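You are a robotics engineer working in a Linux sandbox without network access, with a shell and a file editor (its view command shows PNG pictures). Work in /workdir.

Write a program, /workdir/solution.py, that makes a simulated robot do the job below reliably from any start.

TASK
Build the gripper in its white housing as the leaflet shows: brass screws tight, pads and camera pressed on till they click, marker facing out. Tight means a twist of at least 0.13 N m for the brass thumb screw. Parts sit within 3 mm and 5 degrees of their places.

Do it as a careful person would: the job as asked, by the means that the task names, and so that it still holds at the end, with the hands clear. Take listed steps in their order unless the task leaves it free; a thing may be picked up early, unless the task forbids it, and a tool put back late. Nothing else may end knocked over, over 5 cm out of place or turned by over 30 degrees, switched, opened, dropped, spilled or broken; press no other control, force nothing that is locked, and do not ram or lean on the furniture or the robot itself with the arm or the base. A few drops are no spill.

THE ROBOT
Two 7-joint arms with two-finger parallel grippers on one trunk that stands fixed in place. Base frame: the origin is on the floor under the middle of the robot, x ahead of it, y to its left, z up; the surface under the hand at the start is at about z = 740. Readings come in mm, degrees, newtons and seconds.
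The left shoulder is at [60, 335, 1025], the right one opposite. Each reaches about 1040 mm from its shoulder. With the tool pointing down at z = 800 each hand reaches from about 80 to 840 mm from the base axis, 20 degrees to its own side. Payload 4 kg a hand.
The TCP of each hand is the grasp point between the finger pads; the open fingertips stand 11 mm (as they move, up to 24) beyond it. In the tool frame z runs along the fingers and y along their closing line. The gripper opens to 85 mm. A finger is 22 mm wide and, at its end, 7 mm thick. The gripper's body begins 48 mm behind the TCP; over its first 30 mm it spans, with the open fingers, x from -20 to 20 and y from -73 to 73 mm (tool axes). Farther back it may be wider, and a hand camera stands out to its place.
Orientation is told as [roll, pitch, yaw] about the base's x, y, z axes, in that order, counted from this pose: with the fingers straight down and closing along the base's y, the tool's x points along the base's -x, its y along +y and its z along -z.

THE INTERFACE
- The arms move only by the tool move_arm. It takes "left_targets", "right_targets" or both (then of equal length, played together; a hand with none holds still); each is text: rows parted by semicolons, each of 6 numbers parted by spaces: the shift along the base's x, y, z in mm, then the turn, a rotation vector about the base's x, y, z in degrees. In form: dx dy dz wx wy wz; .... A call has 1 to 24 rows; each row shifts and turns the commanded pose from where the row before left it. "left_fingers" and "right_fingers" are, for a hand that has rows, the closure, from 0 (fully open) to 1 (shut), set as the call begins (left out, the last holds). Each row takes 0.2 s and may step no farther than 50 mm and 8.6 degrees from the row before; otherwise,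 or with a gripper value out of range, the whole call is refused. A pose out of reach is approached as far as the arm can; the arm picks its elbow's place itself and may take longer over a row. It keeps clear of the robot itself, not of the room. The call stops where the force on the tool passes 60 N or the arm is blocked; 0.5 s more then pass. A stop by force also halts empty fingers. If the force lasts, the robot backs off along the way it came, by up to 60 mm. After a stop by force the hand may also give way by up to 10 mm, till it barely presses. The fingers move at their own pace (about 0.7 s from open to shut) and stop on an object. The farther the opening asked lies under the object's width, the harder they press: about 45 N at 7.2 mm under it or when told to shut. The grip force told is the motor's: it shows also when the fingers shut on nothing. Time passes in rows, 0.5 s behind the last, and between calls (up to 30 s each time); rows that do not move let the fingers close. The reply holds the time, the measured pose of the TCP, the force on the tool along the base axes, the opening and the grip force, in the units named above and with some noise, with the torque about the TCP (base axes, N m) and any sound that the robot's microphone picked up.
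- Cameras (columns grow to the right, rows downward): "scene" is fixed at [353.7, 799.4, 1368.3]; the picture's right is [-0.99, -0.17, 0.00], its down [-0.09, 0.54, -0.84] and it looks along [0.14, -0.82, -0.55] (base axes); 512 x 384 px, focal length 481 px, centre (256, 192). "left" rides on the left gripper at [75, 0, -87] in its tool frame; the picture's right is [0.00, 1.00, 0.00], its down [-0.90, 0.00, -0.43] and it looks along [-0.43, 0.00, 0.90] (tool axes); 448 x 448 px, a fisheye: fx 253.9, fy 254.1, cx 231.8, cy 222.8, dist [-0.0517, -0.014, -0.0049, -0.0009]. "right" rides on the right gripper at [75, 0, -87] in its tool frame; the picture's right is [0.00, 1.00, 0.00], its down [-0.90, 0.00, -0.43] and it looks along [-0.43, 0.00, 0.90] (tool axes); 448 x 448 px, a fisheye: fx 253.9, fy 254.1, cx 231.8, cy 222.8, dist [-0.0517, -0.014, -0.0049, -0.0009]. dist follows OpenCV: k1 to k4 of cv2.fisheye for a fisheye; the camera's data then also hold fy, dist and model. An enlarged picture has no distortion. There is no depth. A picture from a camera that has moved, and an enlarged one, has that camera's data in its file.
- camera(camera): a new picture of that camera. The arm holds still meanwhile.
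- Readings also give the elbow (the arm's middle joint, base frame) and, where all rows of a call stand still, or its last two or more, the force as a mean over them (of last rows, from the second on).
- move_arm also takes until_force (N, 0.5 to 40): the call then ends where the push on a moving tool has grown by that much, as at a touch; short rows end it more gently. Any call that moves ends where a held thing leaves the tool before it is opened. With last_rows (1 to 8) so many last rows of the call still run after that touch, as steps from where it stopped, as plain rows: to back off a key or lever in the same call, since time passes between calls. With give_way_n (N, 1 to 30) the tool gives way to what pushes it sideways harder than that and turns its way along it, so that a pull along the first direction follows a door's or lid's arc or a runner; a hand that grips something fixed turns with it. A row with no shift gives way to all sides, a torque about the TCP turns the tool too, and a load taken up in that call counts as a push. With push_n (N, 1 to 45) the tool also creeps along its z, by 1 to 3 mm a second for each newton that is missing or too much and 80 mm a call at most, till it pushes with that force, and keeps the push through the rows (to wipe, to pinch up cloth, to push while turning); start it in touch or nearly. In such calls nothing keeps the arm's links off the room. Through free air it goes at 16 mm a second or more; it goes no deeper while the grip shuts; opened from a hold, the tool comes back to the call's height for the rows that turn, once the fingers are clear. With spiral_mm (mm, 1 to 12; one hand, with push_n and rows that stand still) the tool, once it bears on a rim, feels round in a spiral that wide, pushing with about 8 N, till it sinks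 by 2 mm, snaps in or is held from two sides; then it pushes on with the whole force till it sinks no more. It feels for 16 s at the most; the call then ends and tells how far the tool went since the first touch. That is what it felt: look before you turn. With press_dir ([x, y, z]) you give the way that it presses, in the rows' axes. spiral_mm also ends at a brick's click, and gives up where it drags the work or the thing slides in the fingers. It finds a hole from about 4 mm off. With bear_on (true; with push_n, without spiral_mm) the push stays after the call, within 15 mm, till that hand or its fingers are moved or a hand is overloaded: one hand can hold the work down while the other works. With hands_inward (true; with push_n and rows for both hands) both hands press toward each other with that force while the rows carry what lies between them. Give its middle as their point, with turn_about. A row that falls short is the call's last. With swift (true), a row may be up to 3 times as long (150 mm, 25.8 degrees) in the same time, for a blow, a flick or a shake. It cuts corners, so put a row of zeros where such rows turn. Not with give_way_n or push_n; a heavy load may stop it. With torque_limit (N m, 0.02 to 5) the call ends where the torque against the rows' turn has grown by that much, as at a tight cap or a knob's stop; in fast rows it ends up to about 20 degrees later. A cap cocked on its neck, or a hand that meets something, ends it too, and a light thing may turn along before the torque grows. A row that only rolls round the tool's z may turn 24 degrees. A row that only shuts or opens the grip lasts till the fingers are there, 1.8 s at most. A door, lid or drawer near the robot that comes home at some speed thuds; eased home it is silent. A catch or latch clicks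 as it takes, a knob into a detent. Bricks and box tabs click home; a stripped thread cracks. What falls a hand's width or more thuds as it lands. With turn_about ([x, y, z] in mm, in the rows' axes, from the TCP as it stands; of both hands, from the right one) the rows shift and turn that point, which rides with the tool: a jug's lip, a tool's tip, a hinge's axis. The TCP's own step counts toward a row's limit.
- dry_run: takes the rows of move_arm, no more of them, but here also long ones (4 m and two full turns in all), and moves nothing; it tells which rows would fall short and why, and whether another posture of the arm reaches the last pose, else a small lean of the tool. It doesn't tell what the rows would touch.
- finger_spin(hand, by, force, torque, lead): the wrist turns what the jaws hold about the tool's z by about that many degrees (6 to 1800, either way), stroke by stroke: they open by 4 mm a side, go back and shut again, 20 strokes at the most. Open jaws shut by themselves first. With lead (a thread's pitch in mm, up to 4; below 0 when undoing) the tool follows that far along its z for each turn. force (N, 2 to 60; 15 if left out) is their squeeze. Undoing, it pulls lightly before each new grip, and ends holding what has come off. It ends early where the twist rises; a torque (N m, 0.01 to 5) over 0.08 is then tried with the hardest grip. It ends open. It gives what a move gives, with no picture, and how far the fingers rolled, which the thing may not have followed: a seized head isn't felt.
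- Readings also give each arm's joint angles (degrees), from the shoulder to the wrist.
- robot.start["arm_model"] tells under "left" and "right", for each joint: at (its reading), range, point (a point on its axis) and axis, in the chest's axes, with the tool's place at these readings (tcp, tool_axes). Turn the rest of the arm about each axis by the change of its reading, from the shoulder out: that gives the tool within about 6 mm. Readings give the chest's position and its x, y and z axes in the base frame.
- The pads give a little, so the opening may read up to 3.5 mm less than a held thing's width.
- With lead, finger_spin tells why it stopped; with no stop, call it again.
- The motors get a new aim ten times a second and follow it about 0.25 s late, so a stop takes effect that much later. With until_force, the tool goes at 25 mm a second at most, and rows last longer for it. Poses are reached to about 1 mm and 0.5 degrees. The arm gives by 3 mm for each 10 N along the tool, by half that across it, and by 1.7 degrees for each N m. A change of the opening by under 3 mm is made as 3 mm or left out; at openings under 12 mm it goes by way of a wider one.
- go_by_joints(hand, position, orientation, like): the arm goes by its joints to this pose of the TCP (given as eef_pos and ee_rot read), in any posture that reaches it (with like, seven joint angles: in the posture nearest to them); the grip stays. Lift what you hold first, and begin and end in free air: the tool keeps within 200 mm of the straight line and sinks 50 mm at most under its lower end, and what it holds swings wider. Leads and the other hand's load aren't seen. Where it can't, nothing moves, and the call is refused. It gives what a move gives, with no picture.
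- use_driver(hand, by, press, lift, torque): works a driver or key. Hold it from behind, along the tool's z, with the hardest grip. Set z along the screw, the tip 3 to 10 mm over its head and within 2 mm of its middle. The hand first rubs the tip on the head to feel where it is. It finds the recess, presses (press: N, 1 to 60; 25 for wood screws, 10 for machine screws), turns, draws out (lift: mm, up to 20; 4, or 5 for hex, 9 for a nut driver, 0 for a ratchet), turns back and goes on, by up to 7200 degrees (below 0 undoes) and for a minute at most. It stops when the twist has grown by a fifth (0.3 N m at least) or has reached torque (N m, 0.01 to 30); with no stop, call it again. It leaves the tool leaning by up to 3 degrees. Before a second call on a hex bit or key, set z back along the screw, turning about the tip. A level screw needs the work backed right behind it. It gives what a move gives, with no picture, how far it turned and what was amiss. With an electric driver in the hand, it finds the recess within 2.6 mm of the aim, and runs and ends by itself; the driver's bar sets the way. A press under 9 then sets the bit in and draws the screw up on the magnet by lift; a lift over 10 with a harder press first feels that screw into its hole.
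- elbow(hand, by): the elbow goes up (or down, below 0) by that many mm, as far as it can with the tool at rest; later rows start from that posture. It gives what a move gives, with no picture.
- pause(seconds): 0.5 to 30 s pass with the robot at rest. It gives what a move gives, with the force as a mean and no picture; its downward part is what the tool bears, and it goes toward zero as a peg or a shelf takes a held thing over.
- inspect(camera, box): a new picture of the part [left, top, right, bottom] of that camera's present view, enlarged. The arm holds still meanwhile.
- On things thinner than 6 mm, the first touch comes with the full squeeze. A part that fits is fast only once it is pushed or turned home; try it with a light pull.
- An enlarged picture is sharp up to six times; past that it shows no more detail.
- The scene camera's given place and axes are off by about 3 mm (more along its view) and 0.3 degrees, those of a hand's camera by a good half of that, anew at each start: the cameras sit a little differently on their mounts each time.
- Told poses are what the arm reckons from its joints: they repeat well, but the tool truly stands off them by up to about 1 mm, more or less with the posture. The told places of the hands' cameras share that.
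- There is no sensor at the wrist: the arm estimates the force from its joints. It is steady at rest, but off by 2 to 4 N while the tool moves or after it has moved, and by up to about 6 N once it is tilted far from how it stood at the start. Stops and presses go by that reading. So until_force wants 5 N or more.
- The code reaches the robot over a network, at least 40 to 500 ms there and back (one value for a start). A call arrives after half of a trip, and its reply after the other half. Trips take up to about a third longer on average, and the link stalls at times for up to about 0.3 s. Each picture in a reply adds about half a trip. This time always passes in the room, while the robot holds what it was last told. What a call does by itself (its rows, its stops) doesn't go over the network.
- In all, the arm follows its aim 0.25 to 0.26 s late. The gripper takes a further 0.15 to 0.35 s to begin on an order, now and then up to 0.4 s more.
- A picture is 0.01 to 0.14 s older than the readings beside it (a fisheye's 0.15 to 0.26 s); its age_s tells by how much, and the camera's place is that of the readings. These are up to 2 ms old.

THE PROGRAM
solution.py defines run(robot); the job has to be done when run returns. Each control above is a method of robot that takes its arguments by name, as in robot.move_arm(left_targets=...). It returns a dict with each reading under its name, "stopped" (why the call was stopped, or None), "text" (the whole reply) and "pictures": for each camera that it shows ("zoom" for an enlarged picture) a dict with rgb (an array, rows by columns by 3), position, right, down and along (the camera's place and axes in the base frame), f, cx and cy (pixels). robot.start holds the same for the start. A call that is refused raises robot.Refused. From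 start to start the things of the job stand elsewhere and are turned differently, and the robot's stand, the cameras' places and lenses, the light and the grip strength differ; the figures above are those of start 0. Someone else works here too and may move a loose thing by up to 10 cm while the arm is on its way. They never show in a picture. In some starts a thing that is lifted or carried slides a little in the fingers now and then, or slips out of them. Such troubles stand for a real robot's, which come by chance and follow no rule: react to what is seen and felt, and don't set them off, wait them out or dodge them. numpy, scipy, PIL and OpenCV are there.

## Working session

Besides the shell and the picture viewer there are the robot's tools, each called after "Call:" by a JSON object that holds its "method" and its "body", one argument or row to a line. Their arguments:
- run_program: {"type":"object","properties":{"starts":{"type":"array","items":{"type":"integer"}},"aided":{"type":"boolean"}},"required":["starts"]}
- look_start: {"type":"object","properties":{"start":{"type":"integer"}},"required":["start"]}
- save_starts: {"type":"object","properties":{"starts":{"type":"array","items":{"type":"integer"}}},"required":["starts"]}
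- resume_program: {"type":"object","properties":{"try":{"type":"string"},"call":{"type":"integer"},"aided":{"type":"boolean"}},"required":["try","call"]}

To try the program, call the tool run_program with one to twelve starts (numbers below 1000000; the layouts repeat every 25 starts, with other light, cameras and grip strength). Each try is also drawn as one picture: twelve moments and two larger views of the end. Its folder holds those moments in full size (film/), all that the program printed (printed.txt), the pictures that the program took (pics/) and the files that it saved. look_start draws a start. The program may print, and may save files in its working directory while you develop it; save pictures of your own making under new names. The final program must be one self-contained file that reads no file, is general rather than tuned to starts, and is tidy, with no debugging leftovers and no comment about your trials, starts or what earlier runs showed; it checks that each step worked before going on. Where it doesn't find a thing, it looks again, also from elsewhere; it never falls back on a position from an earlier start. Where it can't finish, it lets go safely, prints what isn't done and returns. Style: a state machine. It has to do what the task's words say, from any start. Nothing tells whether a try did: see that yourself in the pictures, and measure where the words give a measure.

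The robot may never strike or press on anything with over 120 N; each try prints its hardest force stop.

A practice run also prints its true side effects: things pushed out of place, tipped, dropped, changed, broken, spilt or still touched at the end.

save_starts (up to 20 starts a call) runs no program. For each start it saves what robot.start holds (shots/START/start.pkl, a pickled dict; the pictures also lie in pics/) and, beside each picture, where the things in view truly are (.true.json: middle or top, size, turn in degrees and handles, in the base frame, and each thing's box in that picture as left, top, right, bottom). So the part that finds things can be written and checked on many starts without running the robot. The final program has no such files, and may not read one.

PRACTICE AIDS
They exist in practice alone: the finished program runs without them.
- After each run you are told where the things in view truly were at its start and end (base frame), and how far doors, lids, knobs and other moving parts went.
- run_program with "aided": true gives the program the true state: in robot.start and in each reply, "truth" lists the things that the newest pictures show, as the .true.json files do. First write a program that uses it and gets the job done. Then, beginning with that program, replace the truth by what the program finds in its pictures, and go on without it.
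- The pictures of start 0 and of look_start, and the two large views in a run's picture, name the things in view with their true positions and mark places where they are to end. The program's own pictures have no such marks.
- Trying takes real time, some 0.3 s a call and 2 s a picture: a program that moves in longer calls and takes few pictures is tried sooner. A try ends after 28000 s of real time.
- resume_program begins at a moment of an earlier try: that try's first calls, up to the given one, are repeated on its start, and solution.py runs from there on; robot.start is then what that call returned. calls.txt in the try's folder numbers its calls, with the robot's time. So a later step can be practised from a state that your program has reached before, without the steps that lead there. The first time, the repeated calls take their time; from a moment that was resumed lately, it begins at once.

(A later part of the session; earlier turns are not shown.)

```bash
cd /workdir; grep -v "cand.*False\|strokes\|finger" runs/028_start11/log.txt | sed 's/cam 39,273 | mar -137,-18//' | cut -c1-190 | head -150
```

```text
(245) plan screw right 0.23 -0.0 [  0. -72.  -1.] 45.0 lean 0.0
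(248) sight 1.02 0.5 82 [ 0.85 -0.72  0.01 -0.01  0.01  0.  ]
(251) sight 0.98 0.52 83 [-0.07 -0.02  0.26 -0.01 -0.   -0.  ]
(255) gripped 17.9 36.1 0.55 65 [-0.27  0.26  0.1  -0.29 -0.44  0.88]
TEST DROP screw
(260) !! test: let go
(268) world scr 48,-284 | pad -71,9 | pad -116,130 |  | scr -81,-360 (off 82) tilt 65 missing []
(280) world scr 48,-284 | pad -71,9 | pad -116,130 |  | scr -81,-360 (off 82) tilt 65 missing []
   truth [([714.0, -254.0, 753.0], 23.0, 0), ([587.0, -319.0, 747.0], 57.0, 65)] mine [(array([ 714., -254.,  753.]), 0), (array([ 587., -318.,  748.]), 65)]
(280) plan screw right 0.23 0.0 [  0. -72.  -1.] 60.0 lean 0.0
(283) sight 0.99 0.48 80 [ 0.56 -0.37  0.17  0.    0.01 -0.  ]
(286) sight 0.9 0.49 83 [ 0.05 -0.45  0.09  0.   -0.01  0.  ]
(290) gripped 17.9 35.6 0.6 63 [ 0.11 -0.14  0.28  0.21 -0.55  2.87]
TEST DROP screw
(295) !! test: let go
(303) cand screw 0.81 0.75 [  83.24 -250.14  -69.63] 90.02 115.52 True True
(303) world pad -71,9 | pad -116,130 |  | scr -81,-360 (off 82) tilt 65 | scr 83,-250 (off 49) tilt 90 missing []
(315) cand screw 0.73 0.86 [  83.33 -250.    -69.95] 90.03 114.8 True True
(315) world pad -71,9 | pad -116,130 |  | scr -81,-360 (off 82) tilt 65 | scr 83,-250 (off 49) tilt 90 missing []
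   truth [([755.0, -231.0, 749.0], -153.0, 90), ([587.0, -319.0, 747.0], 57.0, 65)] mine [(array([ 587., -318.,  748.]), 65), (array([ 755., -231.,  749.]), 90)]
(315) plan screw right 11.44 -0.0 [  0. -72.  -1.] 15.0 lean 25.0
(318) sight 1.0 0.53 77 [ 0.27  1.03  0.61  0.03 -0.   -1.28]
(321) sight 1.08 0.52 61 [ 1.38  0.4   0.12  0.01 -0.    3.1 ]
(325) gripped 17.7 35.6 0.5 56 [ 0.33  0.43 -0.22 -0.98  0.2   1.53]
(330) in hand 0.53 57 [ 0.43 -0.  ] free 0.57 [ 0.07 -0.06 -2.89  0.05 -4.3   0.08]
(331) anchor 0.77 57 [-0.26 -0.24 -0.04]
(333) lowered [ 0.35 -0.34  2.7  -0.18  0.05  0.08] [ 1.8 -0.5 -0.1]
(339) sight 1.08 0.45 60 [ 0.26 -0.37  0.07 -0.01  0.01 -0.  ]
(396) screw down -5.18
(396) plan screw right 15.11 -0.0 [-209.27   34.93  -76.75] -120.0 lean 90.0
(399) sight 0.84 0.5 113 [ 0.44  0.11  0.01 -0.01 -0.    0.58]
(402) sight 0.92 0.43 113 [ 0.16 -0.21  0.06 -0.01 -0.01 -2.05]
(406) gripped 17.7 35.5 0.51 88 [-0.14  0.44  0.1  -0.65 -0.35  0.12]
(411) in hand 0.44 88 [0.   0.03] free 0.6 [ 1.4  -0.01 -1.89 -0.    0.09  0.13]
(430) cand screw 0.69 0.89 [-210.74   33.65  -76.33] 65.0 -123.05 True True
(430) world pad -71,9 | pad -116,130 |  | scr -211,34 (off 350) tilt 65 missing []
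   truth [([449.0, 54.0, 747.0], 171.0, 65), ([665.0, -42.0, 826.0], -23.0, 0)] mine [(array([449.,  54., 748.]), 65)]
(430) plan screw left 8.79 0.0 [ 0. 72. -1.] 0.0 lean 25.0
(433) sight 0.97 0.48 77 [-0.7   0.15  0.23 -0.    0.    3.19]
(436) sight 1.1 0.47 64 [-1.78 -0.27  0.24 -0.01  0.    4.61]
(440) gripped 17.7 35.0 0.65 57 [-1.13 -1.63 -0.03 -0.49  0.28 -0.73]
(445) in hand 0.39 57 [-0.03  0.  ] free 0.48 [-0.49  0.53 -1.32 -0.54 -3.45 -0.65]
(446) anchor 0.73 41 [-0.03  0.2   0.28]
(448) lowered [ 0.29 -0.44  2.55  0.17 -0.17 -0.14] [ 1.8 -0.8  3.2]
(454) sight 1.08 0.49 57 [ 0.32 -0.22  0.01  0.01 -0.02 -0.  ]
(510) screw down -5.09
(510) plan pad left 0.37 -0.0 [ 0.  36.  37.5] 180.0 lean 0.0
(513) sight 1.08 0.99 73 [-0.16  0.13 -0.13  0.03  0.02  0.24]
(516) sight 1.1 0.89 74 [ 0.17 -0.03  0.2   0.01  0.03 -0.21]
(520) gripped 14.0 36.1 0.84 32 [ 0.07  0.71 -0.45  0.9   0.49 -0.19]
TEST DROP pad
(525) !! test: let go
(533) cand pad 0.85 0.78 [-183.64   46.97  -71.2 ] 90.01 162.16 True True
(533) world pad -71,9 |  | pad -184,47 (off 107) tilt 90 missing []
(545) cand pad 0.93 0.93 [-184.24   47.18  -70.06] 89.97 160.67 True True
(545) world pad -71,9 |  | pad -184,47 (off 107) tilt 90 missing []
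   truth [([485.0, 88.0, 747.0], -88.0, 90), ([594.0, 39.0, 751.0], -127.0, 0)] mine [(array([594.,  39., 752.]), 0), (array([485.,  88., 749.]), 90)]
(545) plan pad right 6.75 0.0 [  0.  -36.   37.5] 180.0 lean 10.5
(549) sight 1.06 0.88 75 [ 0.14 -0.08 -0.2  -0.03 -0.02 -0.64]
(552) sight 1.08 0.89 74 [-0.01  0.27  0.19 -0.03 -0.02  0.06]
(556) gripped 14.0 36.1 0.83 24 [ 0.15 -0.09 -0.34  1.06  1.4   0.02]
TEST DROP pad
(561) !! test: let go
(570) cand pad 0.89 0.77 [-72.03  29.57 -78.47] 0.02 44.78 True True
(570) world  | pad -184,47 (off 107) tilt 90 | pad -72,30 (off 21) missing []
(582) cand pad 1.01 0.92 [-72.1   29.44 -78.39] 0.06 44.04 True True
(582) world  | pad -184,47 (off 107) tilt 90 | pad -72,29 (off 20) missing []
   truth [([485.0, 88.0, 747.0], -88.0, 90), ([593.0, 59.0, 751.0], -46.0, 180)] mine [(array([485.,  87., 748.]), 90), (array([593.,  59., 751.]), 0)]
(582) plan pad left 7.24 -0.0 [ 0.  36.  37.5] 0.0 lean 10.5
(586) sight 1.07 0.76 55 [-0.    0.02  0.22  0.03  0.03 -0.12]
(589) sight 1.0 0.62 79 [ 0.02 -0.15 -0.31  0.04  0.05  0.03]
(593) gripped 21.6 35.6 0.61 71 [-0.23  0.64 -0.2   1.66  1.46 -0.02]
(597) in hand 0.58 71 [ 0.09 -0.01] free 1.0 [-10.4   -0.     5.21   0.05 -16.43  -0.03]
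(598) anchor 0.72 50 [-0.17  0.16  0.04]
(600) lowered [ 0.68 -0.3  17.97  0.06 -0.01  0.26] [-0.8  0.2  2.8]
   [601] move_a {'push_n': 10, 'press_dir': [0, 0, -1], 'spiral_mm': 3} [663.9, 81.4, 906.4] [4.2, -3.4, 8.4] 21.6 the left tool went since the first touch: [-1.4, 0.6, -0.5]
(601) felt [-0.76  0.11 17.55 -0.65 -0.59 -0.4 ] [ 4.2 -3.4  8.4]
(601) !! the pad does not go in
(610) in hand 0.56 71 [ 0.02 -0.04] free 1.0 [-10.47  -0.     5.36   0.04 -16.39  -0.01]
(611) anchor 0.5 48 [-0.49 -0.51 -0.04]
(613) lowered [ 0.63  0.36 17.65  0.05 -0.08  0.08] [0.9 0.4 3.9]
   [614] move_a {'push_n': 10, 'press_dir': [0, 0, -1], 'spiral_mm': 3} [663.9, 81.2, 906.6] [3.7, -1.9, 6.6] 21.6 the left tool went since the first touch: [-1.8, 0.2, -0.1]
(614) felt [-0.76  0.25 17.65 -0.34 -0.47  0.48] [ 3.7 -1.9  6.6]
(614) !! the pad does not go in
(616) made up [ 1.87 -1.3   6.94 -0.39 -0.88 -0.7 ]
(621) in hand 0.38 71 [-0.2  -0.02] free 0.72 [-1.71  0.37  5.16 -0.05  2.74  0.04]
(622) anchor 0.52 50 [ 0.2  -0.52 -0.06]
(624) lowered [ 0.33  0.32 17.58 -0.06 -0.28  0.11] [ 0.9 -0.9  4.4]
   [625] move_a {'push_n': 10, 'press_dir': [0, 0, -1], 'spiral_mm': 3} [664.4, 81.4, 906.3] [1.7, -1.8, 9.1] 21.6 the left tool went since the first touch: [-1.3, 0.4, -0.2]
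(625) felt [-0.08  0.29 17.23 -0.66 -0.86  0.35] [ 1.7 -1.8  9.1]
(625) !! the pad does not go in
(634) in hand 0.58 71 [-0.08 -0.01] free 0.7 [-1.8   0.35  5.38 -0.02  2.95 -0.04]
(652) cand pad 0.99 0.92 [-215.12   -1.53  -77.95] 0.04 1.85 True True
(652) world  | pad -184,47 (off 107) tilt 90 | pad -215,-2 (off 144) missing []
   truth [] mine [(array([485.,  88., 749.]), 90), (array([451.,  29., 752.]), 0)]
(652) plan pad left 0.36 -0.0 [ 0.  36.  37.5] 0.0 lean 0.0
(655) sight 0.98 0.91 69 [ 0.33 -0.37  0.   -0.01  0.04 -0.07]
(658) sight 1.02 0.85 74 [ 0.08  0.05  0.29 -0.    0.01  0.08]
(662) gripped 14.0 35.4 0.63 30 [-0.61  0.57 -0.6  -0.04 -0.51 -0.75]
(666) in hand 0.58 31 [-0.15  0.15] free 0.97 [-3.31  0.24  6.35  0.21  1.57 -0.56]
(667) anchor 0.16 56 [ 0.29 -0.42 -0.  ]
(669) lowered [-0.52  1.17 11.02  0.22 -0.19  0.17] [ 1.2 -0.1  2. ]
(670) pushed on [ 0.54  0.97 11.12  0.22 -0.29  0.17] [-0.9 -0.1  2.9]
   [671] move_a {'push_n': 10, 'press_dir': [0, 0, -1], 'spiral_mm': 3} [673.2, 76.5, 893.0] [-1.5, -1.2, 2.8] 14.0 the left tool went since the first touch: [7.3, 9.1, -6.5] | stopped in ro
(671) felt [ 7.74  9.18  4.61 -1.38 -0.12  0.58] [-1.5 -1.2  2.8]
(677) sight 0.52 0.45 99 [ 4.07  2.15  0.03 -0.02 -0.    4.74]
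(677) !! the pad is not seen in its place
(683) world  | pad -184,47 (off 107) tilt 90 missing ['pad']
(686) world  | pad -184,47 (off 107) tilt 90 missing ['pad']
(689) world  | pad -184,47 (off 107) tilt 90 missing ['pad']
(692) world  | pad -184,47 (off 107) tilt 90 missing ['pad']
(692) plan pad left 12.85 0.0 [-215.   -50.   -78.5] 150.0 lean 50.0
(696) sight 1.1 0.67 79 [ 0.29  0.03 -0.61 -0.   -0.   -0.01]
(699) sight 1.04 0.87 79 [ 0.31  0.2  -0.12 -0.06  0.02  0.1 ]
(703) gripped 21.6 36.0 0.78 49 [ 1.92  3.84  0.93  1.85 -0.48  0.67]
(707) in hand 0.88 48 [-0.43  0.02] free 0.95 [-2.9   0.32  3.66  0.11 -1.89  0.14]
(712) plan pad left 0.26 -0.0 [ 0.  36.  37.5] 180.0 lean 0.0
(715) sight 1.06 0.96 74 [ 0.56  1.11 -0.01 -0.01 -0.    0.14]
(718) sight 1.11 0.89 74 [ 0.01 -0.45  0.18 -0.    0.02  0.01]
(722) gripped 14.0 35.7 0.9 30 [-0.46  0.4  -0.55  0.42  0.72 -0.37]
(726) in hand 0.57 30 [-0.08  0.09] free 0.83 [-0.33 -0.05  0.97  0.09  2.21 -0.32]
(727) anchor 0.21 71 [ 3.16  0.04 -0.07]
(729) lowered [ 0.02 -0.42 17.09 -0.04  0.1  -0.01] [ 0.2 -0.8  2.5]
   [730] move_a {'push_n': 10, 'press_dir': [0, 0, -1], 'spiral_mm': 3} [670.7, 70.8, 899.2] [0.9, -1.9, 3.2] 14.3 the left tool went since the first touch: [5.3, 4.4, -5.7] | stopped in row
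(730) felt [ 5.31  3.8  11.08 -0.54  0.09  0.18] [ 0.9 -1.9  3.2]
   [731] move_a {'push_n': 10, 'press_dir': [0, 0, -1], 'spiral_mm': 3} [671.1, 81.1, 876.7] [0.1, -0.6, 2.6] 14.3 the left tool went since the first touch: [0.3, 10.2, -22.5] | stopped in r
(731) felt [  5.4   14.   -11.41  -0.74   0.6   -0.22] [ 0.1 -0.6  2.6]
(737) sight 0.49 0.18 79 [ 3.88  0.05 -0.    0.01 -0.   -8.96]
(737) !! the pad is not seen in its place
(743) world  missing ['pad', 'pad']
(746) world  missing ['pad', 'pad']
(749) world  missing ['pad', 'pad']
(752) world  missing ['pad', 'pad']
(782) !! WATCHDOG
(782) !! STOP
(782) !! real 1201 s, cpu 138 s
```

```bash
cd /workdir; ls; wc -l src/*.py; cat mk.sh; cat x.py; cat x2.py; cat drop.py; cat dev.py
```

```text
__pycache__
cal1.py
cal2.py
cal3.py
cal4.py
cmp.py
common.py
dev.py
drop.py
ed.py
fitlib.py
geo1.py
geo2.py
geo3.py
mk.sh
mont.py
mv.py
my
off.py
pics
replay.py
runs
shots
solution.py
src
src_old1
src_old2
src_old3
start0
t1.py
t10.py
t2.py
t3.py
t4.py
t5.py
t6.py
t7.py
t8.py
t9.py
t_plan.py
tools.py
tr.py
truth.py
x.py
x2.py
   77 src/a_geom.py
  397 src/b_shapes.py
  252 src/c_vision.py
  265 src/d_hand.py
  367 src/e_world.py
   52 src/f_calib.py
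  118 src/g_search.py
  522 src/h_job.py
   17 src/t_survey.py
   18 src/t_truth.py
 2085 total
#!/bin/bash
# dev build: mk.sh [extra.py]
cd /workdir; cat src/[a-h]_*.py src/t_truth.py dev.py $1 > solution.py; python3 -m py_compile solution.py
_f=Job.finish
def finish(job):
    if 'truth' in REC.start:
        job.look_down(0,0,180); LOG([t for t in REC.log[-1][2].get('truth',[]) if 'screw' in str(t) or 'pad' in str(t)])
    return _f(job)
Job.finish=finish
RESUME=('024_start11',245,'choose'); CANDS=True; SEED=2; LEAN=(45,60); MAXT=12; WATCHDOG=1500
DROPS={'screw':2,'pad':2,'camera':1,'marker plate':1}
Hand.twisted=False
_rng=np.random.default_rng(SEED)
_carry=Job.carry
def carry(job):
    part,hand=job.part,job.hand
    if DROPS.get(part.kind.name) and upright(part.kind,part.pose) and not on_table(part.kind,job.plan.goal):
        DROPS[part.kind.name]-=1
        for goal in way_out(hand.aim,job.plan.detour,65): hand.go(goal,8.0)
        skin=np.r_[gripper_skin(round(hand.opening+25 if hand.opening<60 else 85)),apply(job.in_hand,part.kind.shape.skin)]; solids=job.world.solids(part)
        for _ in range(200):
            a=_rng.uniform(0,2*np.pi); T=nudged(hand.aim,np.r_[0,0,0,_rng.uniform(*LEAN)*np.array([np.cos(a),np.sin(a),0])*(0.3 if part.kind is COVER else 1)])
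            if np.isfinite(hand.strain(T)) and gap(apply(T,skin),solids)>12 and apply(T,skin)[:,2].min()>TABLE+25: hand.go(T); break
        hand.play([shift(z=6)]*4,min(hand.opening+25,85)); hand.set_opening(0)
        LOG('TEST DROP',part.kind.name)
        raise Trouble('test: let go')
    return _carry(job)
Job.carry=carry
_ex=Job.examine
def examine(job):
    k=job.part.kind; s=_ex(job)
    LOG('   truth',[(t['centre'],t.get('yaw'),t.get('tilt')) for t in REC.truth if t['name'].endswith(k.name)],'mine',[(np.round(apply(job.hand.frame,p.middle)),round(tilt_of(p.pose))) for p in job.world.loose(k)])
    return s
Job.examine=examine
_ch=Job.choose
def choose(job):
    if job.troubles>MAXT: raise Stop()
    return _ch(job)
Job.choose=choose
Hand.twisted=False
_rng=np.random.default_rng(SEED)
_carry=Job.carry
def carry(job):
    part,hand=job.part,job.hand
    if DROPS.get(part.kind.name) and upright(part.kind,part.pose) and not on_table(part.kind,job.plan.goal):
        DROPS[part.kind.name]-=1
        for goal in way_out(hand.aim,job.plan.detour,65): hand.go(goal,8.0)
        skin=np.r_[gripper_skin(round(hand.opening+25 if hand.opening<60 else 85)),apply(job.in_hand,part.kind.shape.skin)]; solids=job.world.solids(part)
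        for _ in range(200):
            a=_rng.uniform(0,2*np.pi); T=nudged(hand.aim,np.r_[0,0,0,_rng.uniform(*LEAN)*np.array([np.cos(a),np.sin(a),0])*(0.3 if part.kind is COVER else 1)])
            if np.isfinite(hand.strain(T)) and gap(apply(T,skin),solids)>12 and apply(T,skin)[:,2].min()>TABLE+25: hand.go(T); break
        hand.play([shift(z=6)]*4,min(hand.opening+25,85)); hand.set_opening(0)
        LOG('TEST DROP',part.kind.name)
        raise Trouble('test: let go')
    return _carry(job)
Job.carry=carry
_ex=Job.examine
def examine(job):
    k=job.part.kind; s=_ex(job)
    LOG('   truth',[(t['centre'],t.get('yaw'),t.get('tilt')) for t in REC.truth if t['name'].endswith(k.name)],'mine',[(np.round(apply(job.hand.frame,p.middle)),round(tilt_of(p.pose))) for p in job.world.loose(k)])
    return s
Job.examine=examine
_ch=Job.choose
def choose(job):
    if job.troubles>MAXT: raise Stop()
    return _ch(job)
Job.choose=choose
# ======================= DEV HARNESS =======================
import pickle as _pk, time as _time, os as _os, io as _io
class Stop(BaseException): pass
class Recorder:
    def __init__(s,robot,base=0,replay=None):
        s._r=robot; s.Refused=getattr(robot,'Refused',Exception); s.log=[]; s.base=base; s.replay=replay
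        s.start=replay[0] if replay else robot.start
    @property
    def n(s): return s.base+len(s.log)
    def __getattr__(s,name):
        def f(**k):
            if s.replay:
                i=s.n-s.replay[2]
                if i>=len(s.replay[1]): raise Stop()
                nm,kk,r=s.replay[1][i]
                if nm!=name: print(f'replay diverged at call {s.n+1}: {nm} vs {name}'); raise Stop()
            else:
                if _time.time()-T0>WATCHDOG: print('WATCHDOG'); raise Stop()
                r=getattr(s._r,name)(**k)
            s.log.append((name,k,r))
            if 'truth' in r: s.truth=r['truth']
            if VERBOSE and name not in('inspect','pause','go_by_joints'):
                tail=[l for l in r['text'].split('\n') if not l.startswith(('left_','right_','chest','clock','left joints','right joints'))]
                h='left' if ('left_targets' in k or k.get('hand')=='left') else 'right'
                t=' | '.join(tail).replace('the force on the tool changed by as much as was asked; the commanded pose now lies on the row\'s line, as far along as the tool got','touch')
                if (tail and not t.endswith('touch')) or name!='move_arm': LOG('   [%d]'%s.n,name[:6],{a:b for a,b in k.items() if 'targets' not in a},r.get(h+'_eef_pos'),r.get(h+'_force'),r.get(h+'_opening'),t[:330])
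            return r
        return f
T0=_time.time(); WATCHDOG=1700; VERBOSE=True; CANDS=False; REC=None; RESUME=None; SNAPS={}; QUIET=('cand','STATE')
def D(*a):
    if a[0] not in QUIET or (a[0]=='cand' and CANDS and a[2]+a[3]>1.15): LOG('(%d)'%REC.n,*[np.round(x,2) if isinstance(x,(np.ndarray,float)) else x for x in a])
_print=print; TO_SCREEN=False
def LOG(*a):
    if TO_SCREEN or REC.replay: _print(*a)
    else:
        with open('log.txt','a') as f: _print(*a,file=f)
def print(*a):
    _print('(%d)'%REC.n,*a)
    if not(TO_SCREEN or REC.replay): LOG('(%d) !!'%REC.n,*a)
def SHOW(view,things,others=None,n=None):
    im=cv2.resize(view.rgb,None,fx=2,fy=2,interpolation=cv2.INTER_CUBIC)
    for shape,T in things:
        pts,_=view.edges(shape,T,NOTHING if others is None else others)
        for u,v in view.project(apply(T,pts))*2+0.5: cv2.circle(im,(int(u*8),int(v*8)),14,(255,0,255),-1,cv2.LINE_AA,3)
    _os.makedirs('ov',exist_ok=True); cv2.imwrite('ov/%03d.jpg'%(n or REC.n),im[...,::-1])
def HOOK(job): pass
def SHOW_WORLD(job,views=()):
    for i,v in enumerate(views): SHOW(v,[(p.kind.shape,p.pose) for p in job.world.parts if not p.seated],None,REC.n-3*(len(views)-1-i))
    try: P=truth_parts(job.hands[0].frame)
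    except Exception: P=[]
    o=[]
    for p in job.world.parts:
        if p.seated: continue
        d=min([norm(q.pose[:2,3]-p.pose[:2,3]) for q in P if q.kind is p.kind],default=-1)
        o.append('%s %.0f,%.0f%s%s'%(p.kind.name[:3],p.pose[0,3],p.pose[1,3],' (off %.0f)'%d if d>3 else '',' tilt %.0f'%tilt_of(p.pose) if tilt_of(p.pose)>1 else ''))
    D('world',' | '.join(o),'missing',[k.name for k in job.world.missing()])
np.set_printoptions(precision=2,suppress=True,linewidth=170)
def _named(): return {k:v for k,v in globals().items() if isinstance(v,(Kind,Shape)) and k.isupper()}
def _dump(job):
    ids={id(v):k for k,v in _named().items()}; ids[id(REC)]='REC'
    class P(_pk.Pickler):
        def persistent_id(s,o):
            if isinstance(o,type) and globals().get(o.__name__) is o: return o.__name__
            return ids.get(id(o))
    b=_io.BytesIO(); P(b).dump(job.__dict__); return b.getvalue()
def _load(b):
    class U(_pk.Unpickler):
        def persistent_load(s,k): return globals()[k]
    return U(_io.BytesIO(b)).load()
def ON_STATE(job,state):
    SNAPS.setdefault(REC.n,[]).append((state.__name__,_dump(job)))
    D('STATE',state.__name__,job.part.kind.name if job.part else '')
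def run(robot,replay=None):
    global REC
    t=_time.time(); c=_time.process_time()
    REC=Recorder(robot,RESUME[1] if RESUME else 0,replay)
    try:
        if RESUME:
            snaps=_pk.load(open(f'/workdir/runs/{RESUME[0]}/snaps.pkl','rb'))[RESUME[1]]
            name,b=[s for s in snaps if len(RESUME)<3 or s[0]==RESUME[2]][0]
            job=Job.__new__(Job); job.__dict__.update(FRESH()); job.__dict__.update(_load(b)); job.robot=REC; job.run(getattr(job,name))
        else: Job(REC).run()
    except Stop: print('STOP')
    finally:
        if not replay:
            _pk.dump((REC.start,REC.log,REC.base),open('rec.pkl','wb')); _pk.dump(SNAPS,open('snaps.pkl','wb'))
        print('real %.0f s, cpu %.0f s'%(_time.time()-t,_time.process_time()-c))
def FRESH(): return {'given_up':False}
```

```bash
cd /workdir; cat src/h_job.py
```

```text
# ----------------------------------------------------------------------------------------------
# The job, as a state machine: each state is a method that returns the next state.
# ----------------------------------------------------------------------------------------------

TILES = [(x, y) for y, xs in ((230, (-200, -45, 110)), (80, (110, -45, -200))) for x in xs]
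ANCHORS = {PINION: MOTOR, SCREW: COVER, PAD: JAW}
MOST_TROUBLES, MOST_STEPS = 15, 260
STROKE = 110.0
SCREW_HOME = -5.5


def corners(shape, T):
    return apply(T, list(itertools.product(*zip(shape.skin.min(axis=0), shape.skin.max(axis=0)))))


def sight(view, part, others):
    """The part's pose near where it is thought to be, and how well the view bears it out (about 0 to 2)."""
    kind = part.kind
    yaws = range(-8, 9, 2) if leeway(kind, part.pose)[5] > 1 else [0]
    starts = [nudged(part.pose, (0, 0, 0, 0, 0, yaw)) for yaw in yaws]
    score, T = scan(view, kind.shape, starts, table_grid(7, 0.5), others, grain=0.4)
    found = fit([view], kind.shape, T, T, leeway(kind, T), others, reach=1.0)
    D('sight', score, found.support, found.count, step_between(part.pose, found.pose))
    SHOW(view, [(kind.shape, found.pose)], others)
    return found, score + found.support


def headroom(part, tool, opening):
    """How far the tool has to rise for its fingertips to stand above the part."""
    return part.kind.shape.heights(part.pose).max() - apply(tool, gripper_skin(round(opening)))[:, 2].min()


def stray(kind, A, B):
    """The farthest that any point of the part lies apart in these two poses."""
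    return np.linalg.norm(apply(A, kind.shape.skin) - apply(B, kind.shape.skin), axis=1).max()


class Job:
    def __init__(self, robot):
        self.robot = robot
        self.hands = [Hand(robot, "right"), Hand(robot, "left")]
        self.hand = self.hands[0]
        self.world = World()
        self.part = self.plan = None
        self.in_hand = None         # the held part's pose in the tool's frame
        self.goal = None            # the plan's goal, as the latest look has corrected it
        self.last_seen = None       # where a part that has gone astray was last known to be
        self.surveys = self.troubles = self.tries = 0
        self.given_up = False

    def run(self, state=None):
        state = state or self.prepare
        for step in itertools.count():
            ON_STATE(self, state)
            try:
                state = state()
            except (Trouble, self.robot.Refused) as trouble:
                self.complain(trouble)
                state = None if self.given_up else self.recover if self.surveys else self.give_up
            if not state:
                return
            if (self.troubles > MOST_TROUBLES or step > MOST_STEPS) and not self.given_up:
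                state = self.give_up

    def complain(self, trouble):
        print(trouble)
        self.troubles += 1

    # Getting to know the table

    def prepare(self):
        for hand in self.hands:
            hand.go_home_by_joints()
        housing = find_housing(self.hands[0])
        for hand in self.hands:
            calibrate(hand, housing)
            hand.go(hand.home, 45.0)
        return self.survey

    def use(self, hand):
        """One hand works at a time, and the other waits at its home."""
        for other in self.hands:
            if other is not hand and norm(step_between(other.aim, other.home)) > 10:
                self.world.travel(other, other.home)
        self.hand = hand
        self.untwist()
        return hand

    def untwist(self):
        """Where the arm has left its usual posture, takes it home and back into that."""
        hand = self.hand
        if hand.twisted:
            with contextlib.suppress(Trouble):
                self.world.travel(hand, hand.home, None if self.in_hand is None else self.part, self.in_hand)
            if hand.tool[2, 3] < 130:
                self.world.travel(hand, hand.within_reach(raised(hand.aim, 150 - hand.aim[2, 3])))
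            hand.go_home_by_joints()

    def look_at(self, point, distance, margin, winding=180, lean=13, slant=0):
        """A view from the nearer hand, from that distance or as much farther as there is room."""
        hand = self.use(min(self.hands, key=lambda one: norm(point - one.shoulder) - 60 * (one is self.hand)))
        skin, solids = gripper_skin(FULL_OPENING), self.world.solids()
        for distance in range(distance, distance + 200, 20):
            goal = hand.vantage(point, distance, winding, lean, slant)
            if gap(apply(goal, skin), solids) > 20:
                break
        else:
            goal = hand.vantage(point, 330)
        self.world.travel(hand, goal, opening=FULL_OPENING)
        return hand.look(point, margin)

    def look_down(self, x, y, winding):
        view = self.look_at(np.array([min(x, 130), y, TABLE + 18]), 310, 125, winding)
        self.world.mat.add(view)
        return view

    def survey(self):
        """Looks over the whole table, each time from other places."""
        if self.surveys == 4:
            print("not found:", ", ".join(kind.name for kind in self.world.missing()))
            return self.give_up
        winding, stretch = ((180, 1.0), (240, 1.25), (120, 1.1), (180, 0.8))[self.surveys]
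        self.surveys += 1
        views = [self.look_down(x * stretch, side * y * stretch, winding) for side in SIDES for x, y in TILES]
        if LEAFLET not in self.world.fixtures and (leaflet := find_leaflet(self.world.mat)) is not None:
            self.world.fixtures[LEAFLET] = leaflet
        self.review(views, fallen=self.surveys > 1)
        return self.survey if self.surveys == 1 and self.world.missing() else self.choose

    def review(self, views, fallen):
        """Forgets the loose parts that the views show to be gone, and adds the missing ones that they show."""
        for part in [part for part in self.world.parts if not part.seated]:
            seen = verdict(views, part.kind, part.pose, self.world.solids(part))
            if seen and seen[0] < good_merit(part.kind) - 0.08 and seen[2] < 0.6:
                D('gone', part.kind.name, seen[0])
                self.world.parts.remove(part)
        find_parts(self.world, views, fallen)
        SHOW_WORLD(self)

    def search(self):
        """Looks for a part round the place where it was last known to be."""
        x, y = self.last_seen[:2]
        self.last_seen, count, views = None, len(self.world.missing()), []
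        for dx, dy, winding in ((0, 0, 180), (-70, 0, 240), (0, 90, 120), (0, -90, 240), (70, 0, 120)):
            views.append(self.look_down(x + dx, y + dy, winding))
            if len(views) > 1:
                self.review(views, fallen=True)
                if len(self.world.missing()) < count:
                    self.part = self.world.parts[-1]
                    return self.examine
        return self.choose

    def examine(self):
        """Looks at a part from close by and from all sides, to tell how it lies."""
        part, world = self.part, self.world
        views = [self.look_at(part.middle, 190, part.kind.shape.radius + 22, *view)
                 for view in ((290, 0, 22), (180, 0, 22), (70, 0, 22), (180, 13, 0))]
        state = self.lose(part.middle)
        known = list(world.parts)
        find_parts(world, views, fallen=True)
        SHOW_WORLD(self, views)
        for found in world.parts[len(known):]:
            found.examined, found.failed = True, part.failed
        if part.kind in [found.kind for found in world.parts[len(known):]]:
            return self.choose
        self.complain(f"it is not clear how the {part.kind.name} lies")
        return state

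    def lose(self, where):
        self.world.parts.remove(self.part)
        self.part, self.in_hand, self.last_seen = None, None, where
        return self.search

    # Fetching a part

    def choose(self):
        """The next part by the leaflet, and the hand and the grip for it."""
        world = self.world
        done = sum(part.fast for part in world.parts)
        if done == len(ORDER):
            return self.finish
        kind = ORDER[done]
        if not world.loose(kind):
            return self.survey
        for self.part in world.loose(kind):
            if (tilt_of(self.part.pose) > 1 or self.part.failed) and not self.part.examined:
                return self.examine
        for planner in (lambda part: world.plan(part, self.hands, world.free_seats(kind)),
                        lambda part: world.plan_relay(part, self.hands)):
            options = [(plan, part) for part in world.loose(kind) if (plan := planner(part))]
            if options:
                self.plan, self.part = min(options, key=lambda option: option[0].cost)
                D('plan', kind.name, self.plan.hand.side, self.plan.cost, self.plan.detour, self.plan.goal[:3, 3], yaw_of(self.plan.goal), 'lean', 180 - tilt_of(self.plan.grip))
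                return self.approach
        print(f"there is no way to take the {kind.name} to its place")
        return self.give_up

    def hover(self, tool, back, height, aside=(0,), opening=None):
        """Goes to a pose above this one from which the camera shows what lies under the fingers."""
        hand, solids = self.hand, self.world.solids()
        skin = gripper_skin(round(opening or hand.opening))
        for rise, side in itertools.product(range(height, height + 120, 10), aside):
            wanted = nudged(tool, shift(*(side * unit(tool[:2, 1]) - back * unit(tool[:2, 0])), rise))
            goal = hand.within_reach(wanted)
            if gap(apply(goal, skin), solids) > 12 and (len(aside) == 1 or norm(goal - wanted) < 15):
                return self.world.travel(hand, goal, opening=opening)
        raise Trouble("there is no room for a close look")

    def print_faces_out(self, T, tool):
        front = -75 * np.sign(tool[:2, 1] @ T[:2, 0])
        self.hover(tool, 35, 70, aside=(front, -front))
        view = self.hand.look(corners(MARKER.shape, T), 6)
        return print_is_on_front(view, T, self.world.solids(self.part))

    def approach(self):
        """Looks at the part from close by; someone may have moved it."""
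        part, plan, kind = self.part, self.plan, self.part.kind
        hand = self.use(plan.hand)
        self.hover(part.pose @ plan.grip, 35, 50, opening=plan.open_to_take)
        found, worth = sight(hand.look(corners(kind.shape, part.pose), 14), part, self.world.solids(part))
        if worth < 0.8:
            self.complain(f"the {kind.name} is not where it was")
            return self.lose(part.middle)
        if worth < 1.35 and not part.examined:
            self.complain(f"the {kind.name} does not look as it should")
            return self.examine
        moved = stray(kind, part.pose, found.pose)
        part.pose = found.pose
        if kind is MARKER and tilt_of(part.pose) < 20 and not self.print_faces_out(part.pose, part.pose @ plan.grip):
            part.pose = part.pose @ flat(0, 0, 0, 180)
            self.complain("the marker's print is on its other face")
            return self.choose
        return self.grasp if moved < 4 else self.choose

    def grasp(self):
        hand, part, plan, kind = self.hand, self.part, self.plan, self.part.kind
        take, others = part.pose @ plan.grip, self.world.solids(part)
        opening = plan.open_to_take if on_table(kind, part.pose) else plan.open_to_leave
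        *aside, above = way_out(take, plan.detour, headroom(part, take, opening) + 6)
        self.world.travel(hand, above, opening=opening)
        found, worth = sight(hand.look(corners(kind.shape, part.pose), 14), part, others)
        if found.count > 40 and (worth < 0.8 or worth > 1.3 and stray(kind, part.pose, found.pose) > 4):
            hand.rise(30)
            self.complain(f"the {kind.name} has been moved")
            return self.lose(part.middle)
        for goal in aside + [take]:
            hand.go(goal, 4.0, until_force=7)
        hand.set_opening(0)
        part.examined = False
        if not self.grips_part():
            raise Trouble(f"the {kind.name} is not between the fingers")
        view = hand.look(corners(kind.shape, part.pose), 4)
        found = fit([view], kind.shape, part.pose, part.pose, (1, 1, 0.15, 0.3, 0.3, 2), others, reach=1.2)
        self.in_hand, self.tries = inv(view.tool) @ found.pose, 0
        D('gripped', hand.opening, hand.squeeze, found.support, found.count, step_between(part.pose, found.pose))
        SHOW(view, [(kind.shape, found.pose)], others)
        return self.carry

    def grips_part(self):
        return abs(self.hand.opening - self.plan.width + 1) < 3

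    def tool_for(self, T, height=None):
        """The tool pose that puts the held part at T, or straight above it."""
        return (T if height is None else raised(T, height - T[2, 3])) @ inv(self.in_hand)

    @property
    def held(self):
        return self.hand.tool @ self.in_hand

    def carry(self):
        hand, part, plan = self.hand, self.part, self.plan
        for goal in way_out(hand.aim, plan.detour, max(clear_height(part.kind, part.pose) - part.pose[2, 3], 10)):
            hand.go(goal, 6.0)
        self.world.travel(hand, self.tool_for(plan.goal, clear_height(part.kind, plan.goal)), part, self.in_hand)
        return self.align

    # Putting it in

    def follow_slide(self):
        """Looks at the part in the fingers, and takes into account how it has slid: mostly straight down."""
        hand, kind = self.hand, self.part.kind
        view = hand.look(corners(kind.shape, self.held), 8)
        before, axes = view.tool @ self.in_hand, view.tool[:3, :3]
        spin = 3 if self.plan.width < 20 and kind in (MOTOR, PINION) else 0.1
        _, T = scan(view, kind.shape, [before], grid((0, 1), (0, 1), (6, 0.25)) - 3 * UP, grain=0.3)
        found = max((fit([view], kind.shape, start, before, (0.02, 0.02, 3, 0.05, 0.05, spin), reach=0.8)
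                     for start in (before, T)), key=lambda one: one.support)
        starts = [view.tool @ pose(rotation=turn(y=angle)) @ self.in_hand for angle in np.arange(-15, 15.1, 1.5)]
        _, T = scan(view, kind.shape, starts, grid((8, 0.5), (0, 1), (8, 0.5)) @ axes.T, grain=0.3)
        free = fit([view], kind.shape, T, before, (3, 0.4, 3, 0.4, 3, 0.6), axes=axes, reach=1.0)
        D('in hand', found.support, found.count, step_between(before, found.pose)[[2, 5]], 'free', free.support, step_between(self.in_hand, inv(view.tool) @ free.pose))
        if free.support > found.support + 0.15 and (kind.shape.radius > 25 or found.support < 0.28):
            found = free
        SHOW(view, [(kind.shape, found.pose)])
        self.in_hand = inv(view.tool) @ found.pose
        return stray(kind, before, found.pose)

    def sight_seat(self, T, anchor, load=NOTHING):
        """The pose T, corrected by a look at what it sits on: the seated part 'anchor', or else the housing."""
        kind = self.part.kind
        view = self.hand.look((*T[:2, 3], kind.mouth if kind is PAD else min(kind.mouth, 0)), 45)
        shape, place = (anchor.kind.shape, anchor.pose) if anchor else (HOUSING, ORIGIN)
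        others = joined([load, self.world.solids(self.part, anchor or HOUSING)])
        found = fit([view], shape, place, place, (0.7, 0.7, 0.1, 0.03, 0.03, 0.2), others, reach=1.2)
        D('anchor', found.support, found.count, step_between(place, found.pose)[[0, 1, 5]])
        SHOW(view, [(shape, found.pose)], others)
        return found.pose @ inv(place) @ T if found.count > 35 and found.support > 0.55 else T

    def align(self):
        """Checks how the part lies in the fingers, and where its seat is from here."""
        hand, plan, kind = self.hand, self.plan, self.part.kind
        hand.rest()
        if not self.grips_part():
            raise Trouble(f"the {kind.name} has slipped")
        if self.follow_slide() > 3:
            hand.go(self.tool_for(plan.goal, clear_height(kind, plan.goal)), 5.0)
        self.goal = plan.goal
        if on_table(kind, plan.goal):
            return self.set_down
        anchor = min(self.world.seated(ANCHORS.get(kind)), default=None,
                     key=lambda other: norm(other.pose[:2, 3] - plan.goal[:2, 3]))
        self.goal = self.sight_seat(plan.goal, anchor, placed(kind.shape.solids, self.held))
        return self.insert

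    def shortfall(self):
        return self.held[2, 3] - self.goal[2, 3]

    def insert(self):
        """Lowers the part into its seat; where it catches, feels round for the way in."""
        hand, kind = self.hand, self.part.kind
        hand.snapped = False
        hand.go(self.tool_for(self.goal, kind.mouth + 3), 5.0, until_force=7)
        hand.lower(self.shortfall() + 3)
        D('lowered', step_between(self.goal, self.held), hand.force)
        if kind is PAD and kind.slack < self.shortfall() < kind.mouth - self.goal[2, 3] - 2:
            hand.lower(self.shortfall() + 5, force=12)
            D('pushed on', step_between(self.goal, self.held), hand.force)
        while (before := self.shortfall()) > kind.slack:
            hand.push(10, spiral_mm=3)
            D('felt', step_between(self.goal, self.held), hand.force)
            if self.shortfall() > max(before - 1.5, kind.slack):
                raise Trouble(f"the {kind.name} does not go in")
        return self.release

    def set_down(self):
        self.hand.go(self.tool_for(self.goal, self.goal[2, 3] + 6), 4.0, until_force=7)
        self.hand.lower(9)
        return self.release

    def release(self):
        hand, part, plan = self.hand, self.part, self.plan
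        part.pose, part.seated, self.in_hand = plan.goal, not on_table(part.kind, plan.goal), None
        pressing = hand.force[2] > 7
        hand.set_opening(plan.open_to_leave)
        if pressing:
            hand.ease_off()
        hand.rise(headroom(part, hand.aim, hand.opening) + 12)
        if not part.seated:
            return self.choose
        if 180 - tilt_of(plan.grip) > part.kind.lean + 1:
            self.plan = self.world.plan(part, self.hands, [part.pose]) or plan
        return self.check

    def check(self):
        """Looks whether the part sits in its place."""
        hand, part, kind = self.use(self.plan.hand), self.part, self.part.kind
        self.hover(part.pose @ self.plan.grip, 25, 45)
        view = hand.look(corners(kind.shape, part.pose), 14)
        others = self.world.solids(part)
        found, worth = sight(view, part, others)
        off = step_between(part.pose, found.pose)
        if worth < 1.05:
            self.complain(f"the {kind.name} is not seen in its place")
            return self.lose(part.middle)
        if norm(off[:2]) > 2.4 or (kind.period > 30 and abs(off[5]) > 4.5):
            _, T = scan(view, kind.shape, [part.pose], grid((1, 0.5), (1, 0.5), (8, 0.5)) + 8 * UP, others, grain=0.4)
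            high = fit([view], kind.shape, T, T, (1, 1, 1, 2, 2, 3), others, reach=1.2)
            part.pose, part.seated = max(found, high, key=lambda one: one.support).pose, False
            self.complain(f"the {kind.name} sits badly")
            return self.choose
        if kind is MARKER and not self.print_faces_out(part.pose, part.pose @ self.plan.grip):
            part.pose, part.seated = part.pose @ flat(0, 0, 0, 180), False
            self.complain("the marker faces inward")
            return self.choose
        if kind is SCREW:
            return self.tighten
        if kind in (PAD, CAMERA) and not hand.snapped:
            return self.press
        part.fast = True
        return self.choose

    # Making it fast

    def touch_top(self, rotation, opening):
        """Sets the fingertips down on the seated part, and tells at what height they touch it."""
        hand, part = self.hand, self.part
        tip = (-11 * np.clip(rotation[2, 0] / 0.05, -1, 1), 0, tip_reach(opening))
        top = pose(part.pose[:3, 3] + part.kind.height * UP - rotation @ tip, rotation)
        self.world.travel(hand, raised(top, 14))
        hand.set_opening(opening)
        hand.go(raised(top, 7), 5.0)
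        hand.lower(16)
        return apply(hand.tool, tip)[2]

    def press(self):
        """Presses with the fingertips, on the camera to either side of its lenses, until the part clicks."""
        hand, part, kind = self.hand, self.part, self.part.kind
        top = self.touch_top((part.pose @ self.plan.grip)[:3, :3], 35 if kind is CAMERA else 0)
        D('touched', top - part.pose[2, 3] - kind.height)
        for force in (20, 28, 36):
            hand.push(force)
            D('pushed', force, hand.snapped)
            if hand.snapped:
                break
        hand.ease_off()
        hand.rise(12)
        if not hand.snapped:
            raise Trouble(f"the {kind.name} has not clicked")
        return self.check

    def tighten(self):
        """Runs the screw down in strokes that stay clear of the jaw's post, and tries the twist."""
        part = self.part
        middles = [pose((*part.pose[:2, 3], 11.5 + tip_reach(18)), tool_rotation(yaw)) for yaw in (90, 270)]
        options = [(hand, [T @ flat(0, 0, 0, k * STROKE / 2) for k in SIDES]) for hand in self.hands for T in middles]
        hand, (start, end) = min(options, key=lambda option: option[0].strain(np.array(option[1])).max())
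        if np.isinf(hand.strain(np.array([start, end])).max()):
            print("the screw can't be reached from straight above")
            return self.give_up
        self.use(hand)
        self.world.travel(hand, hand.within_reach(raised(start, 24)), opening=27)
        hand.go(start, 4.0, until_force=7)
        forward = np.array([0, 0, -1.0, 0, 0, -STROKE]) / 5
        for strokes in (22, 3, 3, 4, 6):
            log = []
            for _ in range(strokes):
                hand.play([STILL] * 4 + [forward] * 5, 0)
                log.append('%.1f' % hand.opening)
                if abs(hand.opening - 17.5) > 2.5:
                    raise Trouble("the screw's head is not between the fingers")
                hand.play([STILL] * 4 + [-forward] * 5, 25)
            hand.go(start @ flat(0, 0, 0, 30))
            reply = hand.call("finger_spin", hand=hand.side, by=40, force=60, torque=0.14)
            D('strokes', ' '.join(log), step_between(start, hand.tool)[:3])
            hand.aim = hand.tool.copy()
            hand.go(start, opening=25)
            if "twist" in reply["text"]:
                break
        else:
            raise Trouble("the screw does not get tight")
        hand.rise(24)
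        top = self.touch_top(start[:3, :3], 0)
        hand.rise(12)
        D('screw down', top - SCREW.height)
        if top > SCREW_HOME + SCREW.height + 2.5:
            raise Trouble("the screw is not all the way down")
        part.pose, part.fast = raised(part.pose, SCREW_HOME - part.pose[2, 3]), True
        return self.choose

    # When a step has gone wrong, and at the end

    def get_clear(self):
        hand = self.hand
        hand.rest()
        if hand.force[2] > 7:
            hand.ease_off()
        hand.aim = hand.tool.copy()

    def lift_held(self):
        self.hand.rise(np.clip(clear_height(self.part.kind, self.plan.goal) - self.held[2, 3], 10, 75))

    def recover(self):
        """Backs off from whatever went wrong, and picks the job up again from what the hand has."""
        hand, part, plan = self.hand, self.part, self.plan
        self.get_clear()
        self.tries += 1
        if self.in_hand is not None and self.grips_part():
            self.lift_held()
            if self.tries % 3 == 0 and (place := self.world.place_to_put(part, hand, self.in_hand)) is not None:
                part.failed.append(plan)
                plan.goal = place
            self.untwist()
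            self.world.travel(hand, self.tool_for(plan.goal, clear_height(part.kind, plan.goal)), part, self.in_hand)
            return self.align
        if self.in_hand is not None:
            where = apply(self.held, part.kind.shape.middle)
            if norm(self.held[:2, 3] - plan.goal[:2, 3]) < 6:
                return self.release
            hand.rise(30)
            return self.lose(where)
        if hand.squeeze > 2:
            hand.set_opening(hand.opening + 8)
        hand.rise(40)
        if part and plan and not part.seated:
            part.failed.append(plan)
        return self.check if part and part.seated and not part.fast else self.choose

    def give_up(self):
        """Puts down what is held, draws the hands back and tells what is left to do."""
        self.given_up = True
        done = sum(part.fast for part in self.world.parts)
        print("not done:", ", ".join(kind.name for kind in ORDER[done:]))
        hand = self.hand
        self.get_clear()
        if self.in_hand is not None and self.grips_part():
            self.lift_held()
            if (place := self.world.place_to_put(self.part, hand, self.in_hand)) is not None:
                self.world.travel(hand, raised(self.tool_for(place), 12), self.part, self.in_hand)
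            hand.lower(self.part.kind.shape.heights(self.held).min() - TABLE + 3)
        hand.set_opening(min(hand.opening + 8, FULL_OPENING))
        hand.rise(50)
        return self.finish if self.surveys else None

    def finish(self):
        for hand in self.hands:
            self.world.travel(hand, hand.home)


def run(robot):
    Job(robot).run()
```

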